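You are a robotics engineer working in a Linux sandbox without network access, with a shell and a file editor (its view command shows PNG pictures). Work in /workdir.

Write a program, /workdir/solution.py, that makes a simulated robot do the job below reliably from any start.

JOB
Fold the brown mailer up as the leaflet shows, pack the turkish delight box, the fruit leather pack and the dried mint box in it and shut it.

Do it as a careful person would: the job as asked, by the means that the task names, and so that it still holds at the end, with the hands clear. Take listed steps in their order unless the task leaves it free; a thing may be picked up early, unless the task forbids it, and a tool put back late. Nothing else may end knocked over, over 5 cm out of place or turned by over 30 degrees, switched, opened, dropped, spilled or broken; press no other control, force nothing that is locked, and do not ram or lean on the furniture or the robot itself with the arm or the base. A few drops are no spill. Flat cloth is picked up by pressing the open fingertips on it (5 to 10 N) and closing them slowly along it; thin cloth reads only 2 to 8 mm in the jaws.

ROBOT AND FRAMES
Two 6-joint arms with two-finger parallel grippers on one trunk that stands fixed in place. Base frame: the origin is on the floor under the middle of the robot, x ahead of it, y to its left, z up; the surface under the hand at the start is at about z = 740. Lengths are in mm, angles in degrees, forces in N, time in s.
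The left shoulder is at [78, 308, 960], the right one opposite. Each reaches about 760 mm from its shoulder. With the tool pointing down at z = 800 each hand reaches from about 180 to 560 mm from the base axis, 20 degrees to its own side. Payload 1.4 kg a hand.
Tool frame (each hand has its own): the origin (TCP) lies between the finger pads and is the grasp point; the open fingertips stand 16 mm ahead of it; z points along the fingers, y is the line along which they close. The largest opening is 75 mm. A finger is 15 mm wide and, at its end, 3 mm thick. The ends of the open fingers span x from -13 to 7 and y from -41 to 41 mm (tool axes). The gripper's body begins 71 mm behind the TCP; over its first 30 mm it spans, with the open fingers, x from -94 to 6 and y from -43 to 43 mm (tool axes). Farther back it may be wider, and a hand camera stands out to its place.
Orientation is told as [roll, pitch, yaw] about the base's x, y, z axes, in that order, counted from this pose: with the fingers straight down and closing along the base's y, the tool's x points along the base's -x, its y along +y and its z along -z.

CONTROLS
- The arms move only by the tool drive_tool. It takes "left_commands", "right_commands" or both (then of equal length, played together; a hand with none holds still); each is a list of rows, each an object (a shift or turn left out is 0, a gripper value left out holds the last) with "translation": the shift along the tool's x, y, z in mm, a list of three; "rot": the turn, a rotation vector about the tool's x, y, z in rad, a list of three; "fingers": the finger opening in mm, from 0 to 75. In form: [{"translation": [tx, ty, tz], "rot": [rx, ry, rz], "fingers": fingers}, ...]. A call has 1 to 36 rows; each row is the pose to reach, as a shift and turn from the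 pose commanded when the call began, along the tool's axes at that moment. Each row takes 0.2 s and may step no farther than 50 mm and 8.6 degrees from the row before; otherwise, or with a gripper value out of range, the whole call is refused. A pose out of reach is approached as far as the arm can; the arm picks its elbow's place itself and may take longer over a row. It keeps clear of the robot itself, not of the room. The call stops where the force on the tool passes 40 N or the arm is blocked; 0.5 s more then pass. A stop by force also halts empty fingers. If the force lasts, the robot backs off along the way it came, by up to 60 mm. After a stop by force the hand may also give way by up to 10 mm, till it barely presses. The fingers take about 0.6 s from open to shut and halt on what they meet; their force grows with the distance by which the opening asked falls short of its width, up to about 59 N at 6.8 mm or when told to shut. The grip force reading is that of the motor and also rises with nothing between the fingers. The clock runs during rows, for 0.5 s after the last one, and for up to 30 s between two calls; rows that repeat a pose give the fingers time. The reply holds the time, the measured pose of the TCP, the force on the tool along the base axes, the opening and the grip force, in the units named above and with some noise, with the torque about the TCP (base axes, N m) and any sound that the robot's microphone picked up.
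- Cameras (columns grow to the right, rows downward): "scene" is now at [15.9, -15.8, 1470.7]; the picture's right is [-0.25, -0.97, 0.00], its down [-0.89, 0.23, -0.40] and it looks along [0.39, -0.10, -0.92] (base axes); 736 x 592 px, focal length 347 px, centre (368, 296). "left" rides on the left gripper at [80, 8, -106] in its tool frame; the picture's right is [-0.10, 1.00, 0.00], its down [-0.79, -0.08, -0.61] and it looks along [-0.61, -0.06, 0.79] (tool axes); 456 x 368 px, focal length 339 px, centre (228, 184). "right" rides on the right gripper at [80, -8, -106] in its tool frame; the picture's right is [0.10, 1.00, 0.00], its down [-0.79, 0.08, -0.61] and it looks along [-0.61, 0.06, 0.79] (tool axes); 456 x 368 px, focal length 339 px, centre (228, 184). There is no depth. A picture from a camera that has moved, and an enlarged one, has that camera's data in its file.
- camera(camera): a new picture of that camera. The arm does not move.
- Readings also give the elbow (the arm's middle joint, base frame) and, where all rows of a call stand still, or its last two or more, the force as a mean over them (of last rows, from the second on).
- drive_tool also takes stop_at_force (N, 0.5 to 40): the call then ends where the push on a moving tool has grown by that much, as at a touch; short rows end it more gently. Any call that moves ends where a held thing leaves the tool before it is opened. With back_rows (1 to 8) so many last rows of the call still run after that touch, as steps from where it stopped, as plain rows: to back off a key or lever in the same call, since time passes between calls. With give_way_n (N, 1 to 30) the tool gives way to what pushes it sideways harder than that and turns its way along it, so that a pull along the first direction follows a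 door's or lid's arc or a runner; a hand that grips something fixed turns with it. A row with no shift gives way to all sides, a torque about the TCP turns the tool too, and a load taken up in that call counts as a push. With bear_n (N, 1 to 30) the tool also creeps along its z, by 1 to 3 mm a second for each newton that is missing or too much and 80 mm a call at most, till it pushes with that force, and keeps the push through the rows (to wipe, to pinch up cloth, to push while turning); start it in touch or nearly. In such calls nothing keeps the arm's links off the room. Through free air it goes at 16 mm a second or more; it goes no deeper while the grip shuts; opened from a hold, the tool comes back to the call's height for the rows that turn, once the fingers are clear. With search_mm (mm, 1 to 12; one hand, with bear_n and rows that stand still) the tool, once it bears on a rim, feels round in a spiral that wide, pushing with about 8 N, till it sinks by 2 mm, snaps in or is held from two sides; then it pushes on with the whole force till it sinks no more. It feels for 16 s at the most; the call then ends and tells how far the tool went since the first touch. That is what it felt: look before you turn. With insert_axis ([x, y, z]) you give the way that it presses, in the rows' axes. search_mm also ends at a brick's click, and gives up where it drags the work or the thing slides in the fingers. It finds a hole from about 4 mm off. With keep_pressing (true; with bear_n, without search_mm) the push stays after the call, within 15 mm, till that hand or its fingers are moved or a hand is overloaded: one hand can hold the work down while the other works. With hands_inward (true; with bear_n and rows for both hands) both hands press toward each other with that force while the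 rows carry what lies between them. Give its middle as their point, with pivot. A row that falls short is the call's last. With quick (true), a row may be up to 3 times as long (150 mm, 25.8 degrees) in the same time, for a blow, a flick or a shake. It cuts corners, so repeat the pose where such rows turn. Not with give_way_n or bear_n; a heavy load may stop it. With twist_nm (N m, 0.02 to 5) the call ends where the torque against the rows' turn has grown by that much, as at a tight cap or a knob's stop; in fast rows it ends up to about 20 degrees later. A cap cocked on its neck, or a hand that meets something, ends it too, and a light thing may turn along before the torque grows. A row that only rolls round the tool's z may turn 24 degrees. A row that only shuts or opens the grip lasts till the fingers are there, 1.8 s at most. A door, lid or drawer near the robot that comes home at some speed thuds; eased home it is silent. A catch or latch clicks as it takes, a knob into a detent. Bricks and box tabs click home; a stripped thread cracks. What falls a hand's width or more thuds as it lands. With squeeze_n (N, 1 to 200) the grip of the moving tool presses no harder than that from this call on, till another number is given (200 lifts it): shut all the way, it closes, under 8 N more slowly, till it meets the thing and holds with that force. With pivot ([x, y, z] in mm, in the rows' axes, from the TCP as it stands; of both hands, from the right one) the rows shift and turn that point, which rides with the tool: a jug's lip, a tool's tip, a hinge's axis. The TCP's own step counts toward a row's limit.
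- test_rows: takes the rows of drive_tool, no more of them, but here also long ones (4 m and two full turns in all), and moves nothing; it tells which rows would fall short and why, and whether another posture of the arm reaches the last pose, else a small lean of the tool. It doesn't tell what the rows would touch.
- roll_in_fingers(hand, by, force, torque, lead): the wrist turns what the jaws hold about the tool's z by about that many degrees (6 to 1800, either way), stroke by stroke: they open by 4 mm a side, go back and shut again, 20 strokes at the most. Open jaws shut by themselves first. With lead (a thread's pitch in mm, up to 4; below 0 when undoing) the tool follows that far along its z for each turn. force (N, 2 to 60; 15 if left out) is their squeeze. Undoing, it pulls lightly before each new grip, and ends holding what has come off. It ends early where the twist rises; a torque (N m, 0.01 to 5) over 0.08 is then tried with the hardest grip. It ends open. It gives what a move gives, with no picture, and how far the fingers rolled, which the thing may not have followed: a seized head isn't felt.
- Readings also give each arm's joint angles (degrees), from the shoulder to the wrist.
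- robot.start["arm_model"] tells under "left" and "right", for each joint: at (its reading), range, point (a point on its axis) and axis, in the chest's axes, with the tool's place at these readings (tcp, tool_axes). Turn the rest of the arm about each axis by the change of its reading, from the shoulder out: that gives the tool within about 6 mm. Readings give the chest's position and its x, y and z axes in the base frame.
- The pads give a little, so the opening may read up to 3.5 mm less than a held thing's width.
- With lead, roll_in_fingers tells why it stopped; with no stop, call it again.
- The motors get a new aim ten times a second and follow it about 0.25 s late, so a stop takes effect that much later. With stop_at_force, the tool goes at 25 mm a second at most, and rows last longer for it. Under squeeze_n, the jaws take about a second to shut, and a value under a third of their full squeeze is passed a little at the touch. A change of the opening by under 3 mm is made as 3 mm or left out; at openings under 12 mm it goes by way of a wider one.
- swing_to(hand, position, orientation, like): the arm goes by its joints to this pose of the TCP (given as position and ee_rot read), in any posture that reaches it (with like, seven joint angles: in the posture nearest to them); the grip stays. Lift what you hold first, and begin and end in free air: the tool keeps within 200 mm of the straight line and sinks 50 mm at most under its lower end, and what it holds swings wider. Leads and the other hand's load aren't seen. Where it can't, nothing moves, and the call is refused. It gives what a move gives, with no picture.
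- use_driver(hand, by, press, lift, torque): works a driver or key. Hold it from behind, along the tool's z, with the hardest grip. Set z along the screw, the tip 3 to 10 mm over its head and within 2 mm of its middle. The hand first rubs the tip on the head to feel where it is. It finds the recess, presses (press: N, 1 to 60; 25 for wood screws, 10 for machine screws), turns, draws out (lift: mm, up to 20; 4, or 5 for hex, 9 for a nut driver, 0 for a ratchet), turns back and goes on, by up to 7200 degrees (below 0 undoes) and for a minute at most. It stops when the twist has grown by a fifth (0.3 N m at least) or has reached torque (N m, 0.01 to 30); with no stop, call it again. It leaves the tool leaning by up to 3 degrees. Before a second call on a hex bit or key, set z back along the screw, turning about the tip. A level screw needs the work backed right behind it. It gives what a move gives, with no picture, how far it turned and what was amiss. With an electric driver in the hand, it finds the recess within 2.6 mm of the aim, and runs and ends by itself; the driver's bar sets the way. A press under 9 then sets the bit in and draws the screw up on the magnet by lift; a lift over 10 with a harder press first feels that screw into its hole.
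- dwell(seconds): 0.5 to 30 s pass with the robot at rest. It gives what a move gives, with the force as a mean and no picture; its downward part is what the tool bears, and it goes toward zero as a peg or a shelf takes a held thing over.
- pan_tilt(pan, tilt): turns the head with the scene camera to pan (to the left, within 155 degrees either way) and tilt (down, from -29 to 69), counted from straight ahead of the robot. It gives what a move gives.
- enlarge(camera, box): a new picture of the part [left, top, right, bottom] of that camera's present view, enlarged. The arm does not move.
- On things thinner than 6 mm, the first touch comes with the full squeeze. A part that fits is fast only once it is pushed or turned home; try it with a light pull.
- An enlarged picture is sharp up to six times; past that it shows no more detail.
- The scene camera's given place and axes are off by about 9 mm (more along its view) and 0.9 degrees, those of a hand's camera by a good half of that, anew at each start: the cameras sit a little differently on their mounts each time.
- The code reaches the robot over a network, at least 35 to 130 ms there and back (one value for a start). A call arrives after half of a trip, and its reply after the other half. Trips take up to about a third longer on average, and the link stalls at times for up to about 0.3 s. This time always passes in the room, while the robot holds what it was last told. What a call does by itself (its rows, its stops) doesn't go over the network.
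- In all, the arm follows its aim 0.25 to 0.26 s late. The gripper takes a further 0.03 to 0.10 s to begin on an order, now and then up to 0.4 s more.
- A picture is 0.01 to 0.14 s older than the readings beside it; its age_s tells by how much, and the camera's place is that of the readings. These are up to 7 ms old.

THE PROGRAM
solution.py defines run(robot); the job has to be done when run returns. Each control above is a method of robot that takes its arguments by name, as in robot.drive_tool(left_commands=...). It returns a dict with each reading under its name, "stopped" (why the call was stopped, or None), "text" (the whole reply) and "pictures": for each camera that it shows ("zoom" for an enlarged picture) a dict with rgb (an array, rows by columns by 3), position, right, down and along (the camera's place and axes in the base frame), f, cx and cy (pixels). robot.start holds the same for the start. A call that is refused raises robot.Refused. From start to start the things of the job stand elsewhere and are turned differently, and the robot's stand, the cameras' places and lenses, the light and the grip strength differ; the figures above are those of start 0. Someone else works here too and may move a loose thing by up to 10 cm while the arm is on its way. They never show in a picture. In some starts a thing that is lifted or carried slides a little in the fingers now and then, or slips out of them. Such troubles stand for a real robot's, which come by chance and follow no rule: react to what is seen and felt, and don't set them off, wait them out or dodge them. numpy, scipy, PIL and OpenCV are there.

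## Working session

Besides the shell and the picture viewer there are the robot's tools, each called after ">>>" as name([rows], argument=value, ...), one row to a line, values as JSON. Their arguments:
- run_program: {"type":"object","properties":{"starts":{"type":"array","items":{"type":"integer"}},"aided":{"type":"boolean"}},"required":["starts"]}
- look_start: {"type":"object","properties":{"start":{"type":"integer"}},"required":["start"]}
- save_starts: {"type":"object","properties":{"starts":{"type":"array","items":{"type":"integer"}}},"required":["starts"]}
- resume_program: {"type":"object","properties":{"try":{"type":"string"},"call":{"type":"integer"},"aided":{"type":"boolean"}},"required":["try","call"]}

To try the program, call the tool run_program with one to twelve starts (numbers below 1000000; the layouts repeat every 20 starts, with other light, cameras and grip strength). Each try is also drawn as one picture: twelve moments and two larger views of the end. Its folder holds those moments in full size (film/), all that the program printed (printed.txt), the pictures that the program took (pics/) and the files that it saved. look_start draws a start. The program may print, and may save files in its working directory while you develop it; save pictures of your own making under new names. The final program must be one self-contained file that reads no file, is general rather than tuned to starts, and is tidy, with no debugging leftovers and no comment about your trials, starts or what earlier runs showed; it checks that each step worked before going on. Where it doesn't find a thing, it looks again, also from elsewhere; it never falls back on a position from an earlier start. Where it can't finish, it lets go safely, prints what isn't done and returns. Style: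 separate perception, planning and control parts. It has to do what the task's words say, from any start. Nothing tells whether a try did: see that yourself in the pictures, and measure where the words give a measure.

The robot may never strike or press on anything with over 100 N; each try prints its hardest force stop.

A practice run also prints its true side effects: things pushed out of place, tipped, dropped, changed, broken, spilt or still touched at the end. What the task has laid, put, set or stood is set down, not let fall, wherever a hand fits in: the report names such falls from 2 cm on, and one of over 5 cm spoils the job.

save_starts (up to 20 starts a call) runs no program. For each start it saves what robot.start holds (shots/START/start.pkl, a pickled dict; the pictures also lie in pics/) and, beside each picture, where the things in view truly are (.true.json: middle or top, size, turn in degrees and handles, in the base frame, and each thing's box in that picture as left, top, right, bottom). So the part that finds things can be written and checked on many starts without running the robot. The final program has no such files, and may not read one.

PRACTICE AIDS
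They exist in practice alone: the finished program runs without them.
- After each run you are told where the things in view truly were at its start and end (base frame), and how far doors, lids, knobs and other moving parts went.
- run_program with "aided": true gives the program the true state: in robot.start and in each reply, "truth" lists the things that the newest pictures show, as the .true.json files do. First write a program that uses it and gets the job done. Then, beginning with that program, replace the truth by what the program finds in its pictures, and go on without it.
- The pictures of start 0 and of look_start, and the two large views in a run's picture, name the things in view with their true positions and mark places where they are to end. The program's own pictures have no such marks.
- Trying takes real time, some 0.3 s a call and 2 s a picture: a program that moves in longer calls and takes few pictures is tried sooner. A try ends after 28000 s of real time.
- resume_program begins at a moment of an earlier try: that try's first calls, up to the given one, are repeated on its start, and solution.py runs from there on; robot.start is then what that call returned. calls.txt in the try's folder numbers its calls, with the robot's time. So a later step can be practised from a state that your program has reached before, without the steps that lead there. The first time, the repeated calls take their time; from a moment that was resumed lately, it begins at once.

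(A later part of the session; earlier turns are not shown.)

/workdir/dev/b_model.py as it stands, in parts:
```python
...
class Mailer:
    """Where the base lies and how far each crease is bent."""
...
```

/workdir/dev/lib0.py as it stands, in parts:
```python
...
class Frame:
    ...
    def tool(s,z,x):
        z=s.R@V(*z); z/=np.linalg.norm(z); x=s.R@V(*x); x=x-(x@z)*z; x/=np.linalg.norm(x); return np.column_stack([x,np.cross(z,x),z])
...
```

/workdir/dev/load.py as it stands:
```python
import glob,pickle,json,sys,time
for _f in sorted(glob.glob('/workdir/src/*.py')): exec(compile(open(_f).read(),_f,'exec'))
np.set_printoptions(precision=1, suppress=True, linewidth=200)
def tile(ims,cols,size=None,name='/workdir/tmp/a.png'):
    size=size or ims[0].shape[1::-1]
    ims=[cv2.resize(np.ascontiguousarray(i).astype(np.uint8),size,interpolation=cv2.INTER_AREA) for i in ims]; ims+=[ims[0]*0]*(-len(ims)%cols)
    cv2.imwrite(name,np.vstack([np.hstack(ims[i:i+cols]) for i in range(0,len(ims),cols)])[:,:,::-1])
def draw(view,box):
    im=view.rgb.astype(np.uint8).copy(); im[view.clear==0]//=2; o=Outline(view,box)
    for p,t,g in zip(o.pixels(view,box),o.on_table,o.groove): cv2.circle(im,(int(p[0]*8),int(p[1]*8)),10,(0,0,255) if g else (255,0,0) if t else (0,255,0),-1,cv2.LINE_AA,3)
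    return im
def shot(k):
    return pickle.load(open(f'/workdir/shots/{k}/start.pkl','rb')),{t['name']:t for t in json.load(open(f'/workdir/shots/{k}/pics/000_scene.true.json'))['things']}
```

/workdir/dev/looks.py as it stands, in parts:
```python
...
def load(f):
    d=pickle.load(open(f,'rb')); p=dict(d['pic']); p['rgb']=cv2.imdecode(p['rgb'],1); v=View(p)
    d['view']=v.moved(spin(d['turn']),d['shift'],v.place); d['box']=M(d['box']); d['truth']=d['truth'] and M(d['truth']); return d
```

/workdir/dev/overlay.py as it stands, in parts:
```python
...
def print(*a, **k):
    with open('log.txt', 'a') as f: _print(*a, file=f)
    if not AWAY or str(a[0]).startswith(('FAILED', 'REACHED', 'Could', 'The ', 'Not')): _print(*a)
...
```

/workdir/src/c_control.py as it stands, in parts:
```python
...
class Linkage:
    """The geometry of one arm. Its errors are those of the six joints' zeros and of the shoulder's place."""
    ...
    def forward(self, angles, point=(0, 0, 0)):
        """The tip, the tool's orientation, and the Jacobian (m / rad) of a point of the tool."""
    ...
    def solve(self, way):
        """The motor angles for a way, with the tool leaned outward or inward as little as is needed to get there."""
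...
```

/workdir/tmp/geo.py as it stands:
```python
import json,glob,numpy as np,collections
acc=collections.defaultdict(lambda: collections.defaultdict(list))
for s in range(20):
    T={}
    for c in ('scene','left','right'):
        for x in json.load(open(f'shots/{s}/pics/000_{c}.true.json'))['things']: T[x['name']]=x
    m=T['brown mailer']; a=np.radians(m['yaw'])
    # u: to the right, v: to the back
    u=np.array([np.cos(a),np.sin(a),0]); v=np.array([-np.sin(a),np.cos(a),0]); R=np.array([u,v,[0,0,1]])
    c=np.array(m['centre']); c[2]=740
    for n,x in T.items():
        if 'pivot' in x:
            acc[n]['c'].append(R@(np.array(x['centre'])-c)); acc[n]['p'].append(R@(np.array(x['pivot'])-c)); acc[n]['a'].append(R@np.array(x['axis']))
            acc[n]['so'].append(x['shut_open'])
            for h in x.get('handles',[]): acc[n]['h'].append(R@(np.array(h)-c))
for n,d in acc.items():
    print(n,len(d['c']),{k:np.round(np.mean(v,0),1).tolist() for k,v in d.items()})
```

>>> resume_program(try="106_start113", call=279, aided=true)

```text
start 113: the program ran to its end; ended at 730 s after 42 calls; force stops 0; side effects: parcel left back ear is still touched; parcel right side is still touched; parcel right inner is still touched; parcel right roll is still touched; picture: runs/113_start113/film.png
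truly, at the start (base frame, mm): brown mailer middle [373.0, -182.0, 741.0], turned -115.0 degrees; turkish delight box middle [459.0, 100.0, 751.0], turned 171.0 degrees; brown mailer inside top [377.0, -183.0, 743.0], turned -115.0 degrees; fruit leather pack middle [582.0, 67.0, 749.0], turned 169.0 degrees; dried mint box middle [275.0, 69.0, 749.0], turned -59.0 degrees; brown mailer front wall middle [293.0, -145.0, 741.0], turned to 0.0 degrees (shut 90.0, open 0.0); brown mailer right outer wall middle [321.0, -296.0, 741.0], turned to -0.0 degrees (shut 90.0, open 0.0); brown mailer right front ear middle [246.0, -250.0, 741.0], turned to -0.0 degrees (shut 90.0, open 0.0); brown mailer back wall middle [454.0, -219.0, 741.0], turned to -0.0 degrees (shut 90.0, open 0.0); brown mailer right wall top middle [306.0, -329.0, 741.0], turned to 0.0 degrees (shut 90.0, open 0.0); brown mailer right back ear middle [405.0, -323.0, 741.0], turned to 0.0 degrees (shut 90.0, open 0.0); brown mailer left front ear middle [342.0, -41.0, 741.0], turned to -0.0 degrees (shut 90.0, open 0.0); brown mailer right inner wall middle [291.0, -361.0, 741.0], turned to 0.0 degrees (shut 90.0, open 0.0); brown mailer left inner wall middle [456.0, -3.0, 741.0], turned to 0.0 degrees (shut 90.0, open 0.0); brown mailer left outer wall middle [426.0, -67.0, 741.0], turned to -0.0 degrees (shut 90.0, open 0.0); brown mailer left wall top middle [441.0, -35.0, 741.0], turned to 0.0 degrees (shut 90.0, open 0.0)
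truly, at the end (base frame, mm): brown mailer middle [358.0, -13.0, 741.0], turned -89.0 degrees; brown mailer inside top [362.0, -13.0, 743.0], turned -89.0 degrees; fruit leather pack middle [294.0, 440.0, 749.0], turned 152.0 degrees; dried mint box middle [397.0, 381.0, 749.0], turned -88.0 degrees; brown mailer right outer wall middle [360.0, -106.0, 774.0], turned to 89.7 degrees (shut 90.0, open 0.0); brown mailer right inner wall middle [360.0, -100.0, 776.0], turned to 100.1 degrees (shut 90.0, open 0.0); brown mailer right back ear middle [395.0, -102.0, 775.0], turned to 89.5 degrees (shut 90.0, open 0.0); brown mailer right wall top middle [360.0, -103.0, 807.0], turned to 80.3 degrees (shut 90.0, open 0.0); brown mailer right front ear middle [326.0, -104.0, 775.0], turned to 89.5 degrees (shut 90.0, open 0.0); brown mailer left front ear middle [322.0, 80.0, 775.0], turned to 80.5 degrees (shut 90.0, open 0.0); brown mailer left outer wall middle [356.0, 113.0, 742.0], turned to 0.4 degrees (shut 90.0, open 0.0); brown mailer left lid wing middle [424.0, 94.0, 861.0], turned to 1.4 degrees (shut 90.0, open 0.0); brown mailer left wall top middle [355.0, 149.0, 742.0], turned to 0.1 degrees (shut 90.0, open 0.0); brown mailer back wall middle [418.0, -12.0, 774.0], turned to 84.3 degrees (shut 90.0, open 0.0); brown mailer right lid wing middle [428.0, -118.0, 861.0], turned to 1.1 degrees (shut 90.0, open 0.0); brown mailer front wall middle [299.0, -14.0, 774.0], turned to 84.8 degrees (shut 90.0, open 0.0)
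truly, parts that move: brown mailer front wall turns from 90 (shut) to 0 (open) degrees: 0 at the start, 0 to 85.7 on the way, 84.8 at the end; brown mailer right outer wall turns from 90 (shut) to 0 (open) degrees: -0 at the start, -0 to 90.5 on the way, 89.7 at the end; brown mailer right front ear turns from 90 (shut) to 0 (open) degrees: -0 at the start, -0 to 90 on the way, 89.5 at the end; brown mailer back wall turns from 90 (shut) to 0 (open) degrees: -0 at the start, -0.2 to 84.3 on the way, 84.3 at the end; brown mailer right wall top turns from 90 (shut) to 0 (open) degrees: 0 at the start, 0 to 80.3 on the way, 80.3 at the end; brown mailer right back ear turns from 90 (shut) to 0 (open) degrees: 0 at the start, 0 to 90 on the way, 89.5 at the end; brown mailer left front ear turns from 90 (shut) to 0 (open) degrees: -0 at the start, -0 to 80.5 on the way, 80.5 at the end; brown mailer right inner wall turns from 90 (shut) to 0 (open) degrees: 0 at the start, 0 to 123 on the way, 100.1 at the end
10 lock the right side t=629
  [282] unhold:1415<raise_back_wall:1758 [347.9  -8.4 -91.1] t0 F=86 riw=24 err [ 1.3 -0.5  0. ] F-1
  [286] pin:1419<raise_back_wall:1759 [347.9  -8.4 -91.1] t0 riw=24 err [ 1.3 -0.5  0. ] 
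  [303] raise_back_wall:1780<lock_side:1811 [348.9  -8.4 -91.1] t0 lid=0 tuck=4? riw=24 err [ 0.9 -0.2  0.2] lid-1 tuck+0
  squeeze  [2 2 2] t0 90/56/123/90/90 in [87 19 29] out [95 18 30] e [-2 -9 -4] w8.2 f [ 1 -1 -2] 0
  8        [2 3 2] t0 90/54/121/90/90 in [85 17 24] out [98 17 24] e [-1 -1  1] w13.2 f [ 2 -1  8] 0
  14,13    [2 3 2] t0 90/54/121/90/90 in [84 17 23] out [97 17 24] e [0 0 0] w12.9 f [0 1 8] 0
        lag [ 0.3  2.   1.6  5.3 -1.4  0.3] [ 0.3 -0.4 -0.5  0.6  0.2 -0.1] 49.0 F [ 0.3 -2.1 -8.6] [-0.02, 0.29, -0.01] z [ -0.9  74.6 -66.6]
  14,0     [2 3 2] t0 90/60/120/90/90 in [88 17 23] out [97 16 23] e [2 0 0] w9.2 f [0 2 4] 0
        lag [ 0.3  2.   1.2  4.7 -1.6  0.4] [ 0.3 -0.4 -0.5  0.6  0.2 -0.1] 43.0 F [-1.  -0.8 -9.5] [-0.03, 0.14, -0.08] z [ -0.2  74.7 -66.5]
  23,0     [1 3 2] t0 90/62/118/90/90 in [88 17 23] out [97 17 23] e [ 0 -1 -1] w9.2 f [-1 -2 15] 0
        lag [-0.4  3.5  1.9  5.4 -2.7  0.2] [ 0.3 -0.4 -0.5  0.6  0.2 -0.1] 62.0 F [ -0.1   2.3 -17.3] [-0.21, 0.65, -0.29] z [ -0.5  74.6 -66.6]
  28,0     [1 3 2] t0 90/64/115/90/90 in [88 17 22] out [98 17 22] e [0 0 0] w9.2 f [-1 -3 18] 0
        lag [-0.4  4.4  2.1  6.3 -3.2  0.1] [ 0.3 -0.4 -0.5  0.6  0.2 -0.1] 74.0 F [ -1.1   3.8 -22.7] [-0.24, 0.79, -0.28] z [ -0.6  74.7 -66.4]
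  32,0     [1 3 2] t0 90/71/109/90/90 in [89 17 21] out [98 17 21] e [ 1  0 -1] w9.2 f [ 0 -5 24] 0
        lag [-0.4  5.2  2.4  7.2 -3.8  0.2] [ 0.3 -0.4 -0.5  0.6  0.2 -0.1] 86.0 F [ -1.5   4.3 -26.8] [-0.3, 0.86, -0.42] z [ -0.2  74.7 -66.4]
    320 heard: click, click
  36,0     [1 3 2] t0 90/80/100/90/90 in [91 15 16] out [101  15  16] e [ 2 -2 -5] w9.6 f [-1 -6 28] 2
        lag [-0.5  6.1  2.7  7.6 -4.4  0.3] [ 0.3 -0.4 -0.5  0.6  0.2 -0.1] 96.0 F [ -1.7   5.3 -31.8] [-0.28, 1.03, -0.42] z [  0.3  74.1 -67.2]
```

```bash
cd /workdir && grep -n "body\|plate\|trunk\|gap" dev/fake.py | head -20; cat > tmp/t3.py <<'EOF'
exec(open('/workdir/dev/load.py').read())
hand='right'; L=Linkage(hand); s=1
for pose in ((335,0,-90),(350,0,-90),(372,0,-90),(350,-30,-90),(350,30,-90)):
    box=Mailer(*pose); print(pose)
    for back in (48,):
      for fu,fv in ((.14,.17),(.2,.2),(.1,.28),(.2,.28),(.25,.25),(.3,.2)):
        rot=box.tool(vec(0,sin(back),-cos(back)),(0,-1,0)); w=Way(box.at(s*92,20,22),rot,0)
        q=L.solve(w); tip,r,J=L.forward(q,PALM)
        F=40*box.axes@vec(-fu,fv,-1); bend=np.degrees(J.T@F/JOINT_STIFFNESS); t2,r2,_=L.forward(q+bend)
        print('   ',back,fu,fv,bend.round(1),'lag',np.linalg.norm(t2-16*r2[:,2]-tip+16*r[:,2]).round(),'palm',np.linalg.norm(J@np.radians(bend)*1000).round(),'cam',(t2+r2@HULL[6]).round(), 'was', (tip+r@HULL[6]).round())
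EOF
python3 tmp/t3.py
```

```text
1:"""dry run of solution.py: reach, arm-arm gap (on commanded poses), plate and table clearance"""
32:            g=gap(P['left'],P['right'])
(335, 0, -90)
    48 0.14 0.17 [-0.1  7.3  2.8  7.2 -4.7  1.5] lag 96.0 palm 79.0 cam [ 146. -138.  745.] was [202. -92. 768.]
    48 0.2 0.2 [ 0.1  7.   2.1  5.  -5.3  2.1] lag 81.0 palm 66.0 cam [ 154. -126.  745.] was [202. -92. 768.]
    48 0.1 0.28 [-1.   7.1  2.3  5.7 -2.7  1. ] lag 85.0 palm 70.0 cam [ 158. -136.  743.] was [202. -92. 768.]
    48 0.2 0.28 [-0.4  6.8  1.5  3.2 -4.3  2.1] lag 68.0 palm 56.0 cam [ 165. -119.  744.] was [202. -92. 768.]
    48 0.25 0.25 [ 0.1  6.7  1.3  2.7 -5.5  2.6] lag 66.0 palm 54.0 cam [ 164. -113.  745.] was [202. -92. 768.]
    48 0.3 0.2 [ 0.8  6.7  1.2  2.5 -6.9  3.1] lag 68.0 palm 54.0 cam [ 160. -108.  746.] was [202. -92. 768.]
(350, 0, -90)
    48 0.14 0.17 [-0.   7.6  2.9  7.6 -4.7  1.5] lag 102.0 palm 84.0 cam [ 156. -139.  743.] was [217. -92. 768.]
    48 0.2 0.2 [ 0.2  7.4  2.2  5.5 -5.3  2.1] lag 88.0 palm 72.0 cam [ 164. -127.  743.] was [217. -92. 768.]
    48 0.1 0.28 [-1.   7.4  2.4  6.  -2.7  1. ] lag 90.0 palm 75.0 cam [ 169. -136.  741.] was [217. -92. 768.]
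    48 0.2 0.28 [-0.3  7.1  1.6  3.7 -4.3  2.1] lag 74.0 palm 61.0 cam [ 175. -120.  742.] was [217. -92. 768.]
    48 0.25 0.25 [ 0.2  7.1  1.5  3.2 -5.5  2.6] lag 72.0 palm 59.0 cam [ 174. -114.  743.] was [217. -92. 768.]
    48 0.3 0.2 [ 0.9  7.1  1.5  3.1 -6.9  3.1] lag 75.0 palm 60.0 cam [ 170. -110.  744.] was [217. -92. 768.]
(372, 0, -90)
    48 0.14 0.17 [ 0.   8.1  3.2  8.2 -4.6  1.5] lag 111.0 palm 92.0 cam [ 172. -140.  739.] was [239. -92. 768.]
    48 0.2 0.2 [ 0.3  7.8  2.5  6.2 -5.2  2.1] lag 98.0 palm 80.0 cam [ 180. -128.  739.] was [239. -92. 768.]
    48 0.1 0.28 [-0.9  7.9  2.6  6.4 -2.7  1. ] lag 99.0 palm 82.0 cam [ 185. -137.  738.] was [239. -92. 768.]
    48 0.2 0.28 [-0.2  7.6  1.9  4.2 -4.4  2.1] lag 84.0 palm 69.0 cam [ 191. -122.  738.] was [239. -92. 768.]
    48 0.25 0.25 [ 0.4  7.6  1.7  3.8 -5.5  2.6] lag 82.0 palm 68.0 cam [ 190. -116.  739.] was [239. -92. 768.]
    48 0.3 0.2 [ 1.1  7.6  1.8  3.9 -6.9  3.1] lag 85.0 palm 69.0 cam [ 185. -112.  740.] was [239. -92. 768.]
(350, -30, -90)
    48 0.14 0.17 [ 0.1  7.1  2.7  8.5 -4.5  1.5] lag 99.0 palm 80.0 cam [ 154. -164.  748.] was [ 217. -122.  768.]
    48 0.2 0.2 [ 0.4  6.8  2.   6.5 -5.2  2.1] lag 85.0 palm 68.0 cam [ 162. -152.  748.] was [ 217. -122.  768.]
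    48 0.1 0.28 [-0.7  6.8  2.   6.7 -2.7  1. ] lag 85.0 palm 69.0 cam [ 167. -160.  747.] was [ 217. -122.  768.]
    48 0.2 0.28 [-0.   6.6  1.3  4.5 -4.4  2.1] lag 70.0 palm 57.0 cam [ 174. -145.  747.] was [ 217. -122.  768.]
    48 0.25 0.25 [ 0.5  6.5  1.2  4.2 -5.6  2.6] lag 69.0 palm 55.0 cam [ 173. -140.  748.] was [ 217. -122.  768.]
    48 0.3 0.2 [ 1.1  6.6  1.2  4.3 -6.9  3.1] lag 73.0 palm 58.0 cam [ 168. -137.  749.] was [ 217. -122.  768.]
(350, 30, -90)
    48 0.14 0.17 [-0.2  8.2  3.3  6.8 -4.8  1.5] lag 107.0 palm 89.0 cam [ 158. -115.  736.] was [217. -62. 768.]
    48 0.2 0.2 [ 0.   7.9  2.5  4.6 -5.3  2.1] lag 92.0 palm 77.0 cam [ 166. -101.  736.] was [217. -62. 768.]
    48 0.1 0.28 [-1.2  8.   2.8  5.4 -2.7  1. ] lag 97.0 palm 81.0 cam [ 171. -113.  735.] was [217. -62. 768.]
    48 0.2 0.28 [-0.5  7.7  2.   2.9 -4.3  2.1] lag 80.0 palm 67.0 cam [177. -95. 736.] was [217. -62. 768.]
    48 0.25 0.25 [ 0.   7.6  1.8  2.3 -5.5  2.6] lag 77.0 palm 64.0 cam [176. -88. 737.] was [217. -62. 768.]
    48 0.3 0.2 [ 0.7  7.6  1.7  2.1 -6.9  3.1] lag 78.0 palm 65.0 cam [172. -84. 738.] was [217. -62. 768.]
```

```bash
cd /workdir && for s in 112 116 124; do echo == $s; W=170; sed -n '/^10 /,/^11 /p' runs/106_start$s/log.txt | grep -v SHORT | sed 's/approach:[0-9]*<//; s/tuck=[^ ]*//; s/lid[+-][0-9]* tuck[+-][0-9]*//; s/<lock_side:[0-9]*//' | cut -c1-150 | head -9; done; grep -h "raise_back_wall:177[57]" runs/105_*/log.txt runs/106_*/log.txt | cut -c1-75 | sed 's/<lock_side:[0-9]*//' | awk '{printf "%s | ", $0} NR%2==0 {print ""}' | sed 's/raise_back_wall://g; s/  */ /g'
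```

```text
== 112
10 lock the right side t=648
  [286] unhold:1412<raise_back_wall:1755 [325.9  91.2 -87.9] t0 F=87 err [0.7 0.5 0.2] F-1
  [288] pin:1416<raise_back_wall:1756 [325.9  91.2 -87.9] t0 err [0.8 0.1 0.3] 
  [314] raise_back_wall:1775 [ 321.    26.2 -108.9] t1 lid=0  lbe=110 err [-1.7 -1.9  1.1] 
  [318] raise_back_wall:1777 [ 321.    26.2 -108.9] t0 lid=0  err [0.3 0.1 0.4] 
Could not roll the right side: right hand out of reach, approached as far as the arm can: row 1 (row 1: the arm would meet the robot's body; short by 
  [337] lock_side:1820 [ 321.    25.2 -108.9] t0 lid=0  row=38? rwt=4 riw=28 err [0.2 1.4 0.3]  row+0
Could not roll the right side: right hand out of reach, approached as far as the arm can: row 1 (row 1: the arm would meet the robot's body; short by 
  [356] lock_side:1820 [ 321.    25.2 -108.9] t1 lid=0  row=38? riw=28 err [1.7 1.2 0.2]  row+0
== 116
10 lock the right side t=696
  [298] unhold:1412<raise_back_wall:1755 [336.2  -4.6 -90.2] t0 F=86 err [ 0.6  0.8 -0.6] F-1
  [300] pin:1416<raise_back_wall:1756 [336.2  -4.6 -90.2] t0 err [ 0.6  0.7 -0.7] 
  [317] raise_back_wall:1777 [341.2  -5.6 -89.2] t0 lid=-0  err [-0.1  0.5 -0.4] 
   STOP 320 roll_side:1784 stopped in row 7 (right hand): the force on the tool passed its limit at 45 N (the readings are from after the
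Could not roll the right side: stopped in row 7 (right hand): the force on the tool passed its limit at 45 N (the readings are from after the stop); t
  [326] lock_side:1820 [339.2  -2.6 -90.2] t4 lid=-0  row=43? rwt=-0 riw=29 err [ 0.7  0.7 -0.3]  row+0
  [343] lock_side:1820 [356.2 -11.7 -84.2] t7 B=78 lid=-9  row=39? rwt=2 riw=81 err [ 1.2  1.5 -0.1]  row+0
  [360] lock_side:1820 [375.2 -15.7 -72.2] t5 lid=-10  lbe=74 row=50? rwt=11 riw=91 err [-0.2  0.6 -0.7]  row+0
== 124
10 lock the right side t=695
  [291] unhold:1412<raise_back_wall:1755 [323.7 -42.1 -92.2] t0 F=86 err [0.5 1.  0.1] F-2
  [293] pin:1416<raise_back_wall:1756 [323.7 -42.1 -92.2] t0 err [0.4 0.9 0.1] 
  [312] raise_back_wall:1775 [362.8  -9.3 -80.2] t0 lid=-0  lbe=80 err [0.  1.1 0.2] 
  [314] raise_back_wall:1777 [362.8  -8.3 -79.2] t0 lid=-0  err [ 0.1  1.3 -0.2] 
  [323] lock_side:1820 [370.8  -5.3 -76.2] t0 lid=-0  row=50? rwt=3 riw=24 err [ 0.6  1.7 -0.1]  row+0
  [339] lock_side:1820 [368.8  -7.3 -77.2] t0 lid=-0  row=52? err [0.5 2.  0.5]  row+0
    348 heard: click, click
  [357] lock_side:1828 [368.8  -8.3 -77.2] t0 lid=-2?  row=90 rwt=80 riw=100 err [0.8 1.2 0.8]  row-0
 [302] 1777 [355.6 1.3 -88.8] t0 lid=-0 t | [314] 1775 [ 321. 26.2 -108.9] t1 lid=0 | 
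 [318] 1777 [ 321. 26.2 -108.9] t0 lid=0 | [301] 1777 [348.9 -7.4 -91.1] t0 lid=0 tu | 
 [317] 1777 [341.2 -5.6 -89.2] t0 lid=-0 t | [299] 1777 [352.6 1.4 -89.2] t0 lid=0 tu | 
 [306] 1775 [358.9 -7.1 -84.1] t0 lid=-0 t | [310] 1777 [359.9 -6.1 -83.1] t0 lid=-0 t | 
 [428] 1775 [359.8 -4.1 -86.1] t17 B=86 li | [432] 1777 [357.8 -4.1 -85.1] t7 lid=-1 t | 
 [301] 1777 [349.1 -4.8 -90.6] t0 lid=0 tu | [312] 1775 [362.8 -9.3 -80.2] t0 lid=-0 t | 
 [314] 1777 [362.8 -8.3 -79.2] t0 lid=-0 t | 
```

```bash
cd /workdir; ls; wc -l src/*; cat mk.sh; ls dev; cat dev/roll1.py
```

```text
__pycache__
dev
mk.sh
pics
runs
shots
solution.py
src
start0
tmp
z.sh
    86 src/a_geometry.py
   101 src/b_mailer.py
   239 src/c_control.py
   519 src/d_perception.py
   294 src/e_planning.py
   692 src/f_job.py
  1931 total
#!/bin/bash
# mk.sh                                   : the final program
# mk.sh first last trust retry [try[:first[:last]] ...] : with the development overlay; resumes from those tries' states
cd /workdir; cat src/*.py > solution.py
if [ -n "$1" ]; then
 cat dev/overlay.py >> solution.py; echo "FIRST, LAST, TRUST, RETRY, AWAY = $1, $2, '$3', $4, ${AWAY:-0}" >> solution.py
 echo "STATES = {}" >> solution.py
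 for a in "${@:5}"; do IFS=: read t f l <<< "$a"; f=${f:-$1}; l=${l:-$2}
  s=$(ls runs/$t/state${f}_*.txt | head -1); n=${s##*_}; n=${n%.txt}
  tm=$(python3 -c "
import re,sys
for x in open('runs/$t/calls.txt'):
    m=re.findall(r'[\d.]+',x)
    if m and m[0]=='$n': print([y for y in m[1:] if '.' in y][0].rstrip('.')); break")
  echo "STATES[$tm] = $f, $l, b'$(cat $s)'" >> solution.py; echo "resume runs/$t call $n (t=$tm)"; done
 [ -f dev/patch.py ] && cat dev/patch.py >> solution.py
fi
python3 -m py_compile solution.py
b_model.py
c_control.py
d_aid.py
dry.py
e1.py
e2.py
e3.py
e4.py
ed.py
evali.py
evalv.py
f_fold.py
fake.py
geo.py
io.py
kin.py
lib0.py
load.py
log.sh
looks.py
mont.py
old_lever.py
overlay.py
p_fit.py
patch.py
rect.py
roll1.py
rollexp.py
rolltrace.py
shape.py
t_cal.py
t_cal2.py
t_cal3.py
t_cal4.py
t_cal5.py
t_survey.py
trace.py
watch.py
x.py
x_cal.py
def roll_ways(box, hand):
    s, names = SIDE[hand], [hand + part for part in (' outer wall', ' wall top', ' inner wall')]
    outer, top, inner = (box.angle(name) for name in names)

    def way(finger, lean, back, grip, push=(0, 0, 0)):
        rot = box.tool(-cos(back) * vec(s * cos(lean), 0, sin(lean)) + vec(0, sin(back), 0), (0, -1, 0))
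        return Way(finger + grip / 2 * inward(box, hand, lean), rot, grip, push)

    def outer_finger(height, v, lean, back, grip, push, down):
        return way(box.at(s * (93.4 + CARD / 2), v, CARD / 2 + height), lean, back, grip, push * inward(box, hand, 90) - down * UP)

    def inner_finger(rise, bend, lean, back, grip, push=0., off=(0, 0, 0)):
        more = max(0, bend - top - inner)
        finger = box.bent(side_angles(hand, rise, top + .4 * more, inner + .6 * more)).on(names[2], (s * 209, 20, -CARD / 2 - 3))
        return way(finger + box.axes @ (vec(*off) * (s, 1, 1)) - grip * inward(box, hand, lean), lean, back, grip,
                   push * inward(box, hand, rise + top + inner + more))
    out = 26 + max(0, 20 * cos(outer + top + inner))
    return ([inner_finger(outer, 0, 50, 34, 66, off=(out, 0, 60)), inner_finger(outer, 0, 50, 34, 66, off=(out, 0, 0))],
            [inner_finger(outer + 12, 0, 42, 32, 66, 1), inner_finger(76, top + inner + 4, 38, 32, 66, 2), inner_finger(90, top + inner + 12, 42, 34, 64, 3),
             inner_finger(90, 65, 52, 37, 60, 4.5), outer_finger(50, 20, 65, 40, 50, 1.5, 5.5)],
            [outer_finger(42, 24, 78, 44, 45, 2.3, 5), outer_finger(32, 28, 88, 50, 38, 3, 3.5),
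             outer_finger(32, 32, 90, 50, 10, 2, 0), outer_finger(32, 32, 90, 50, 10, 1, 0)._replace(grip=0)])
```

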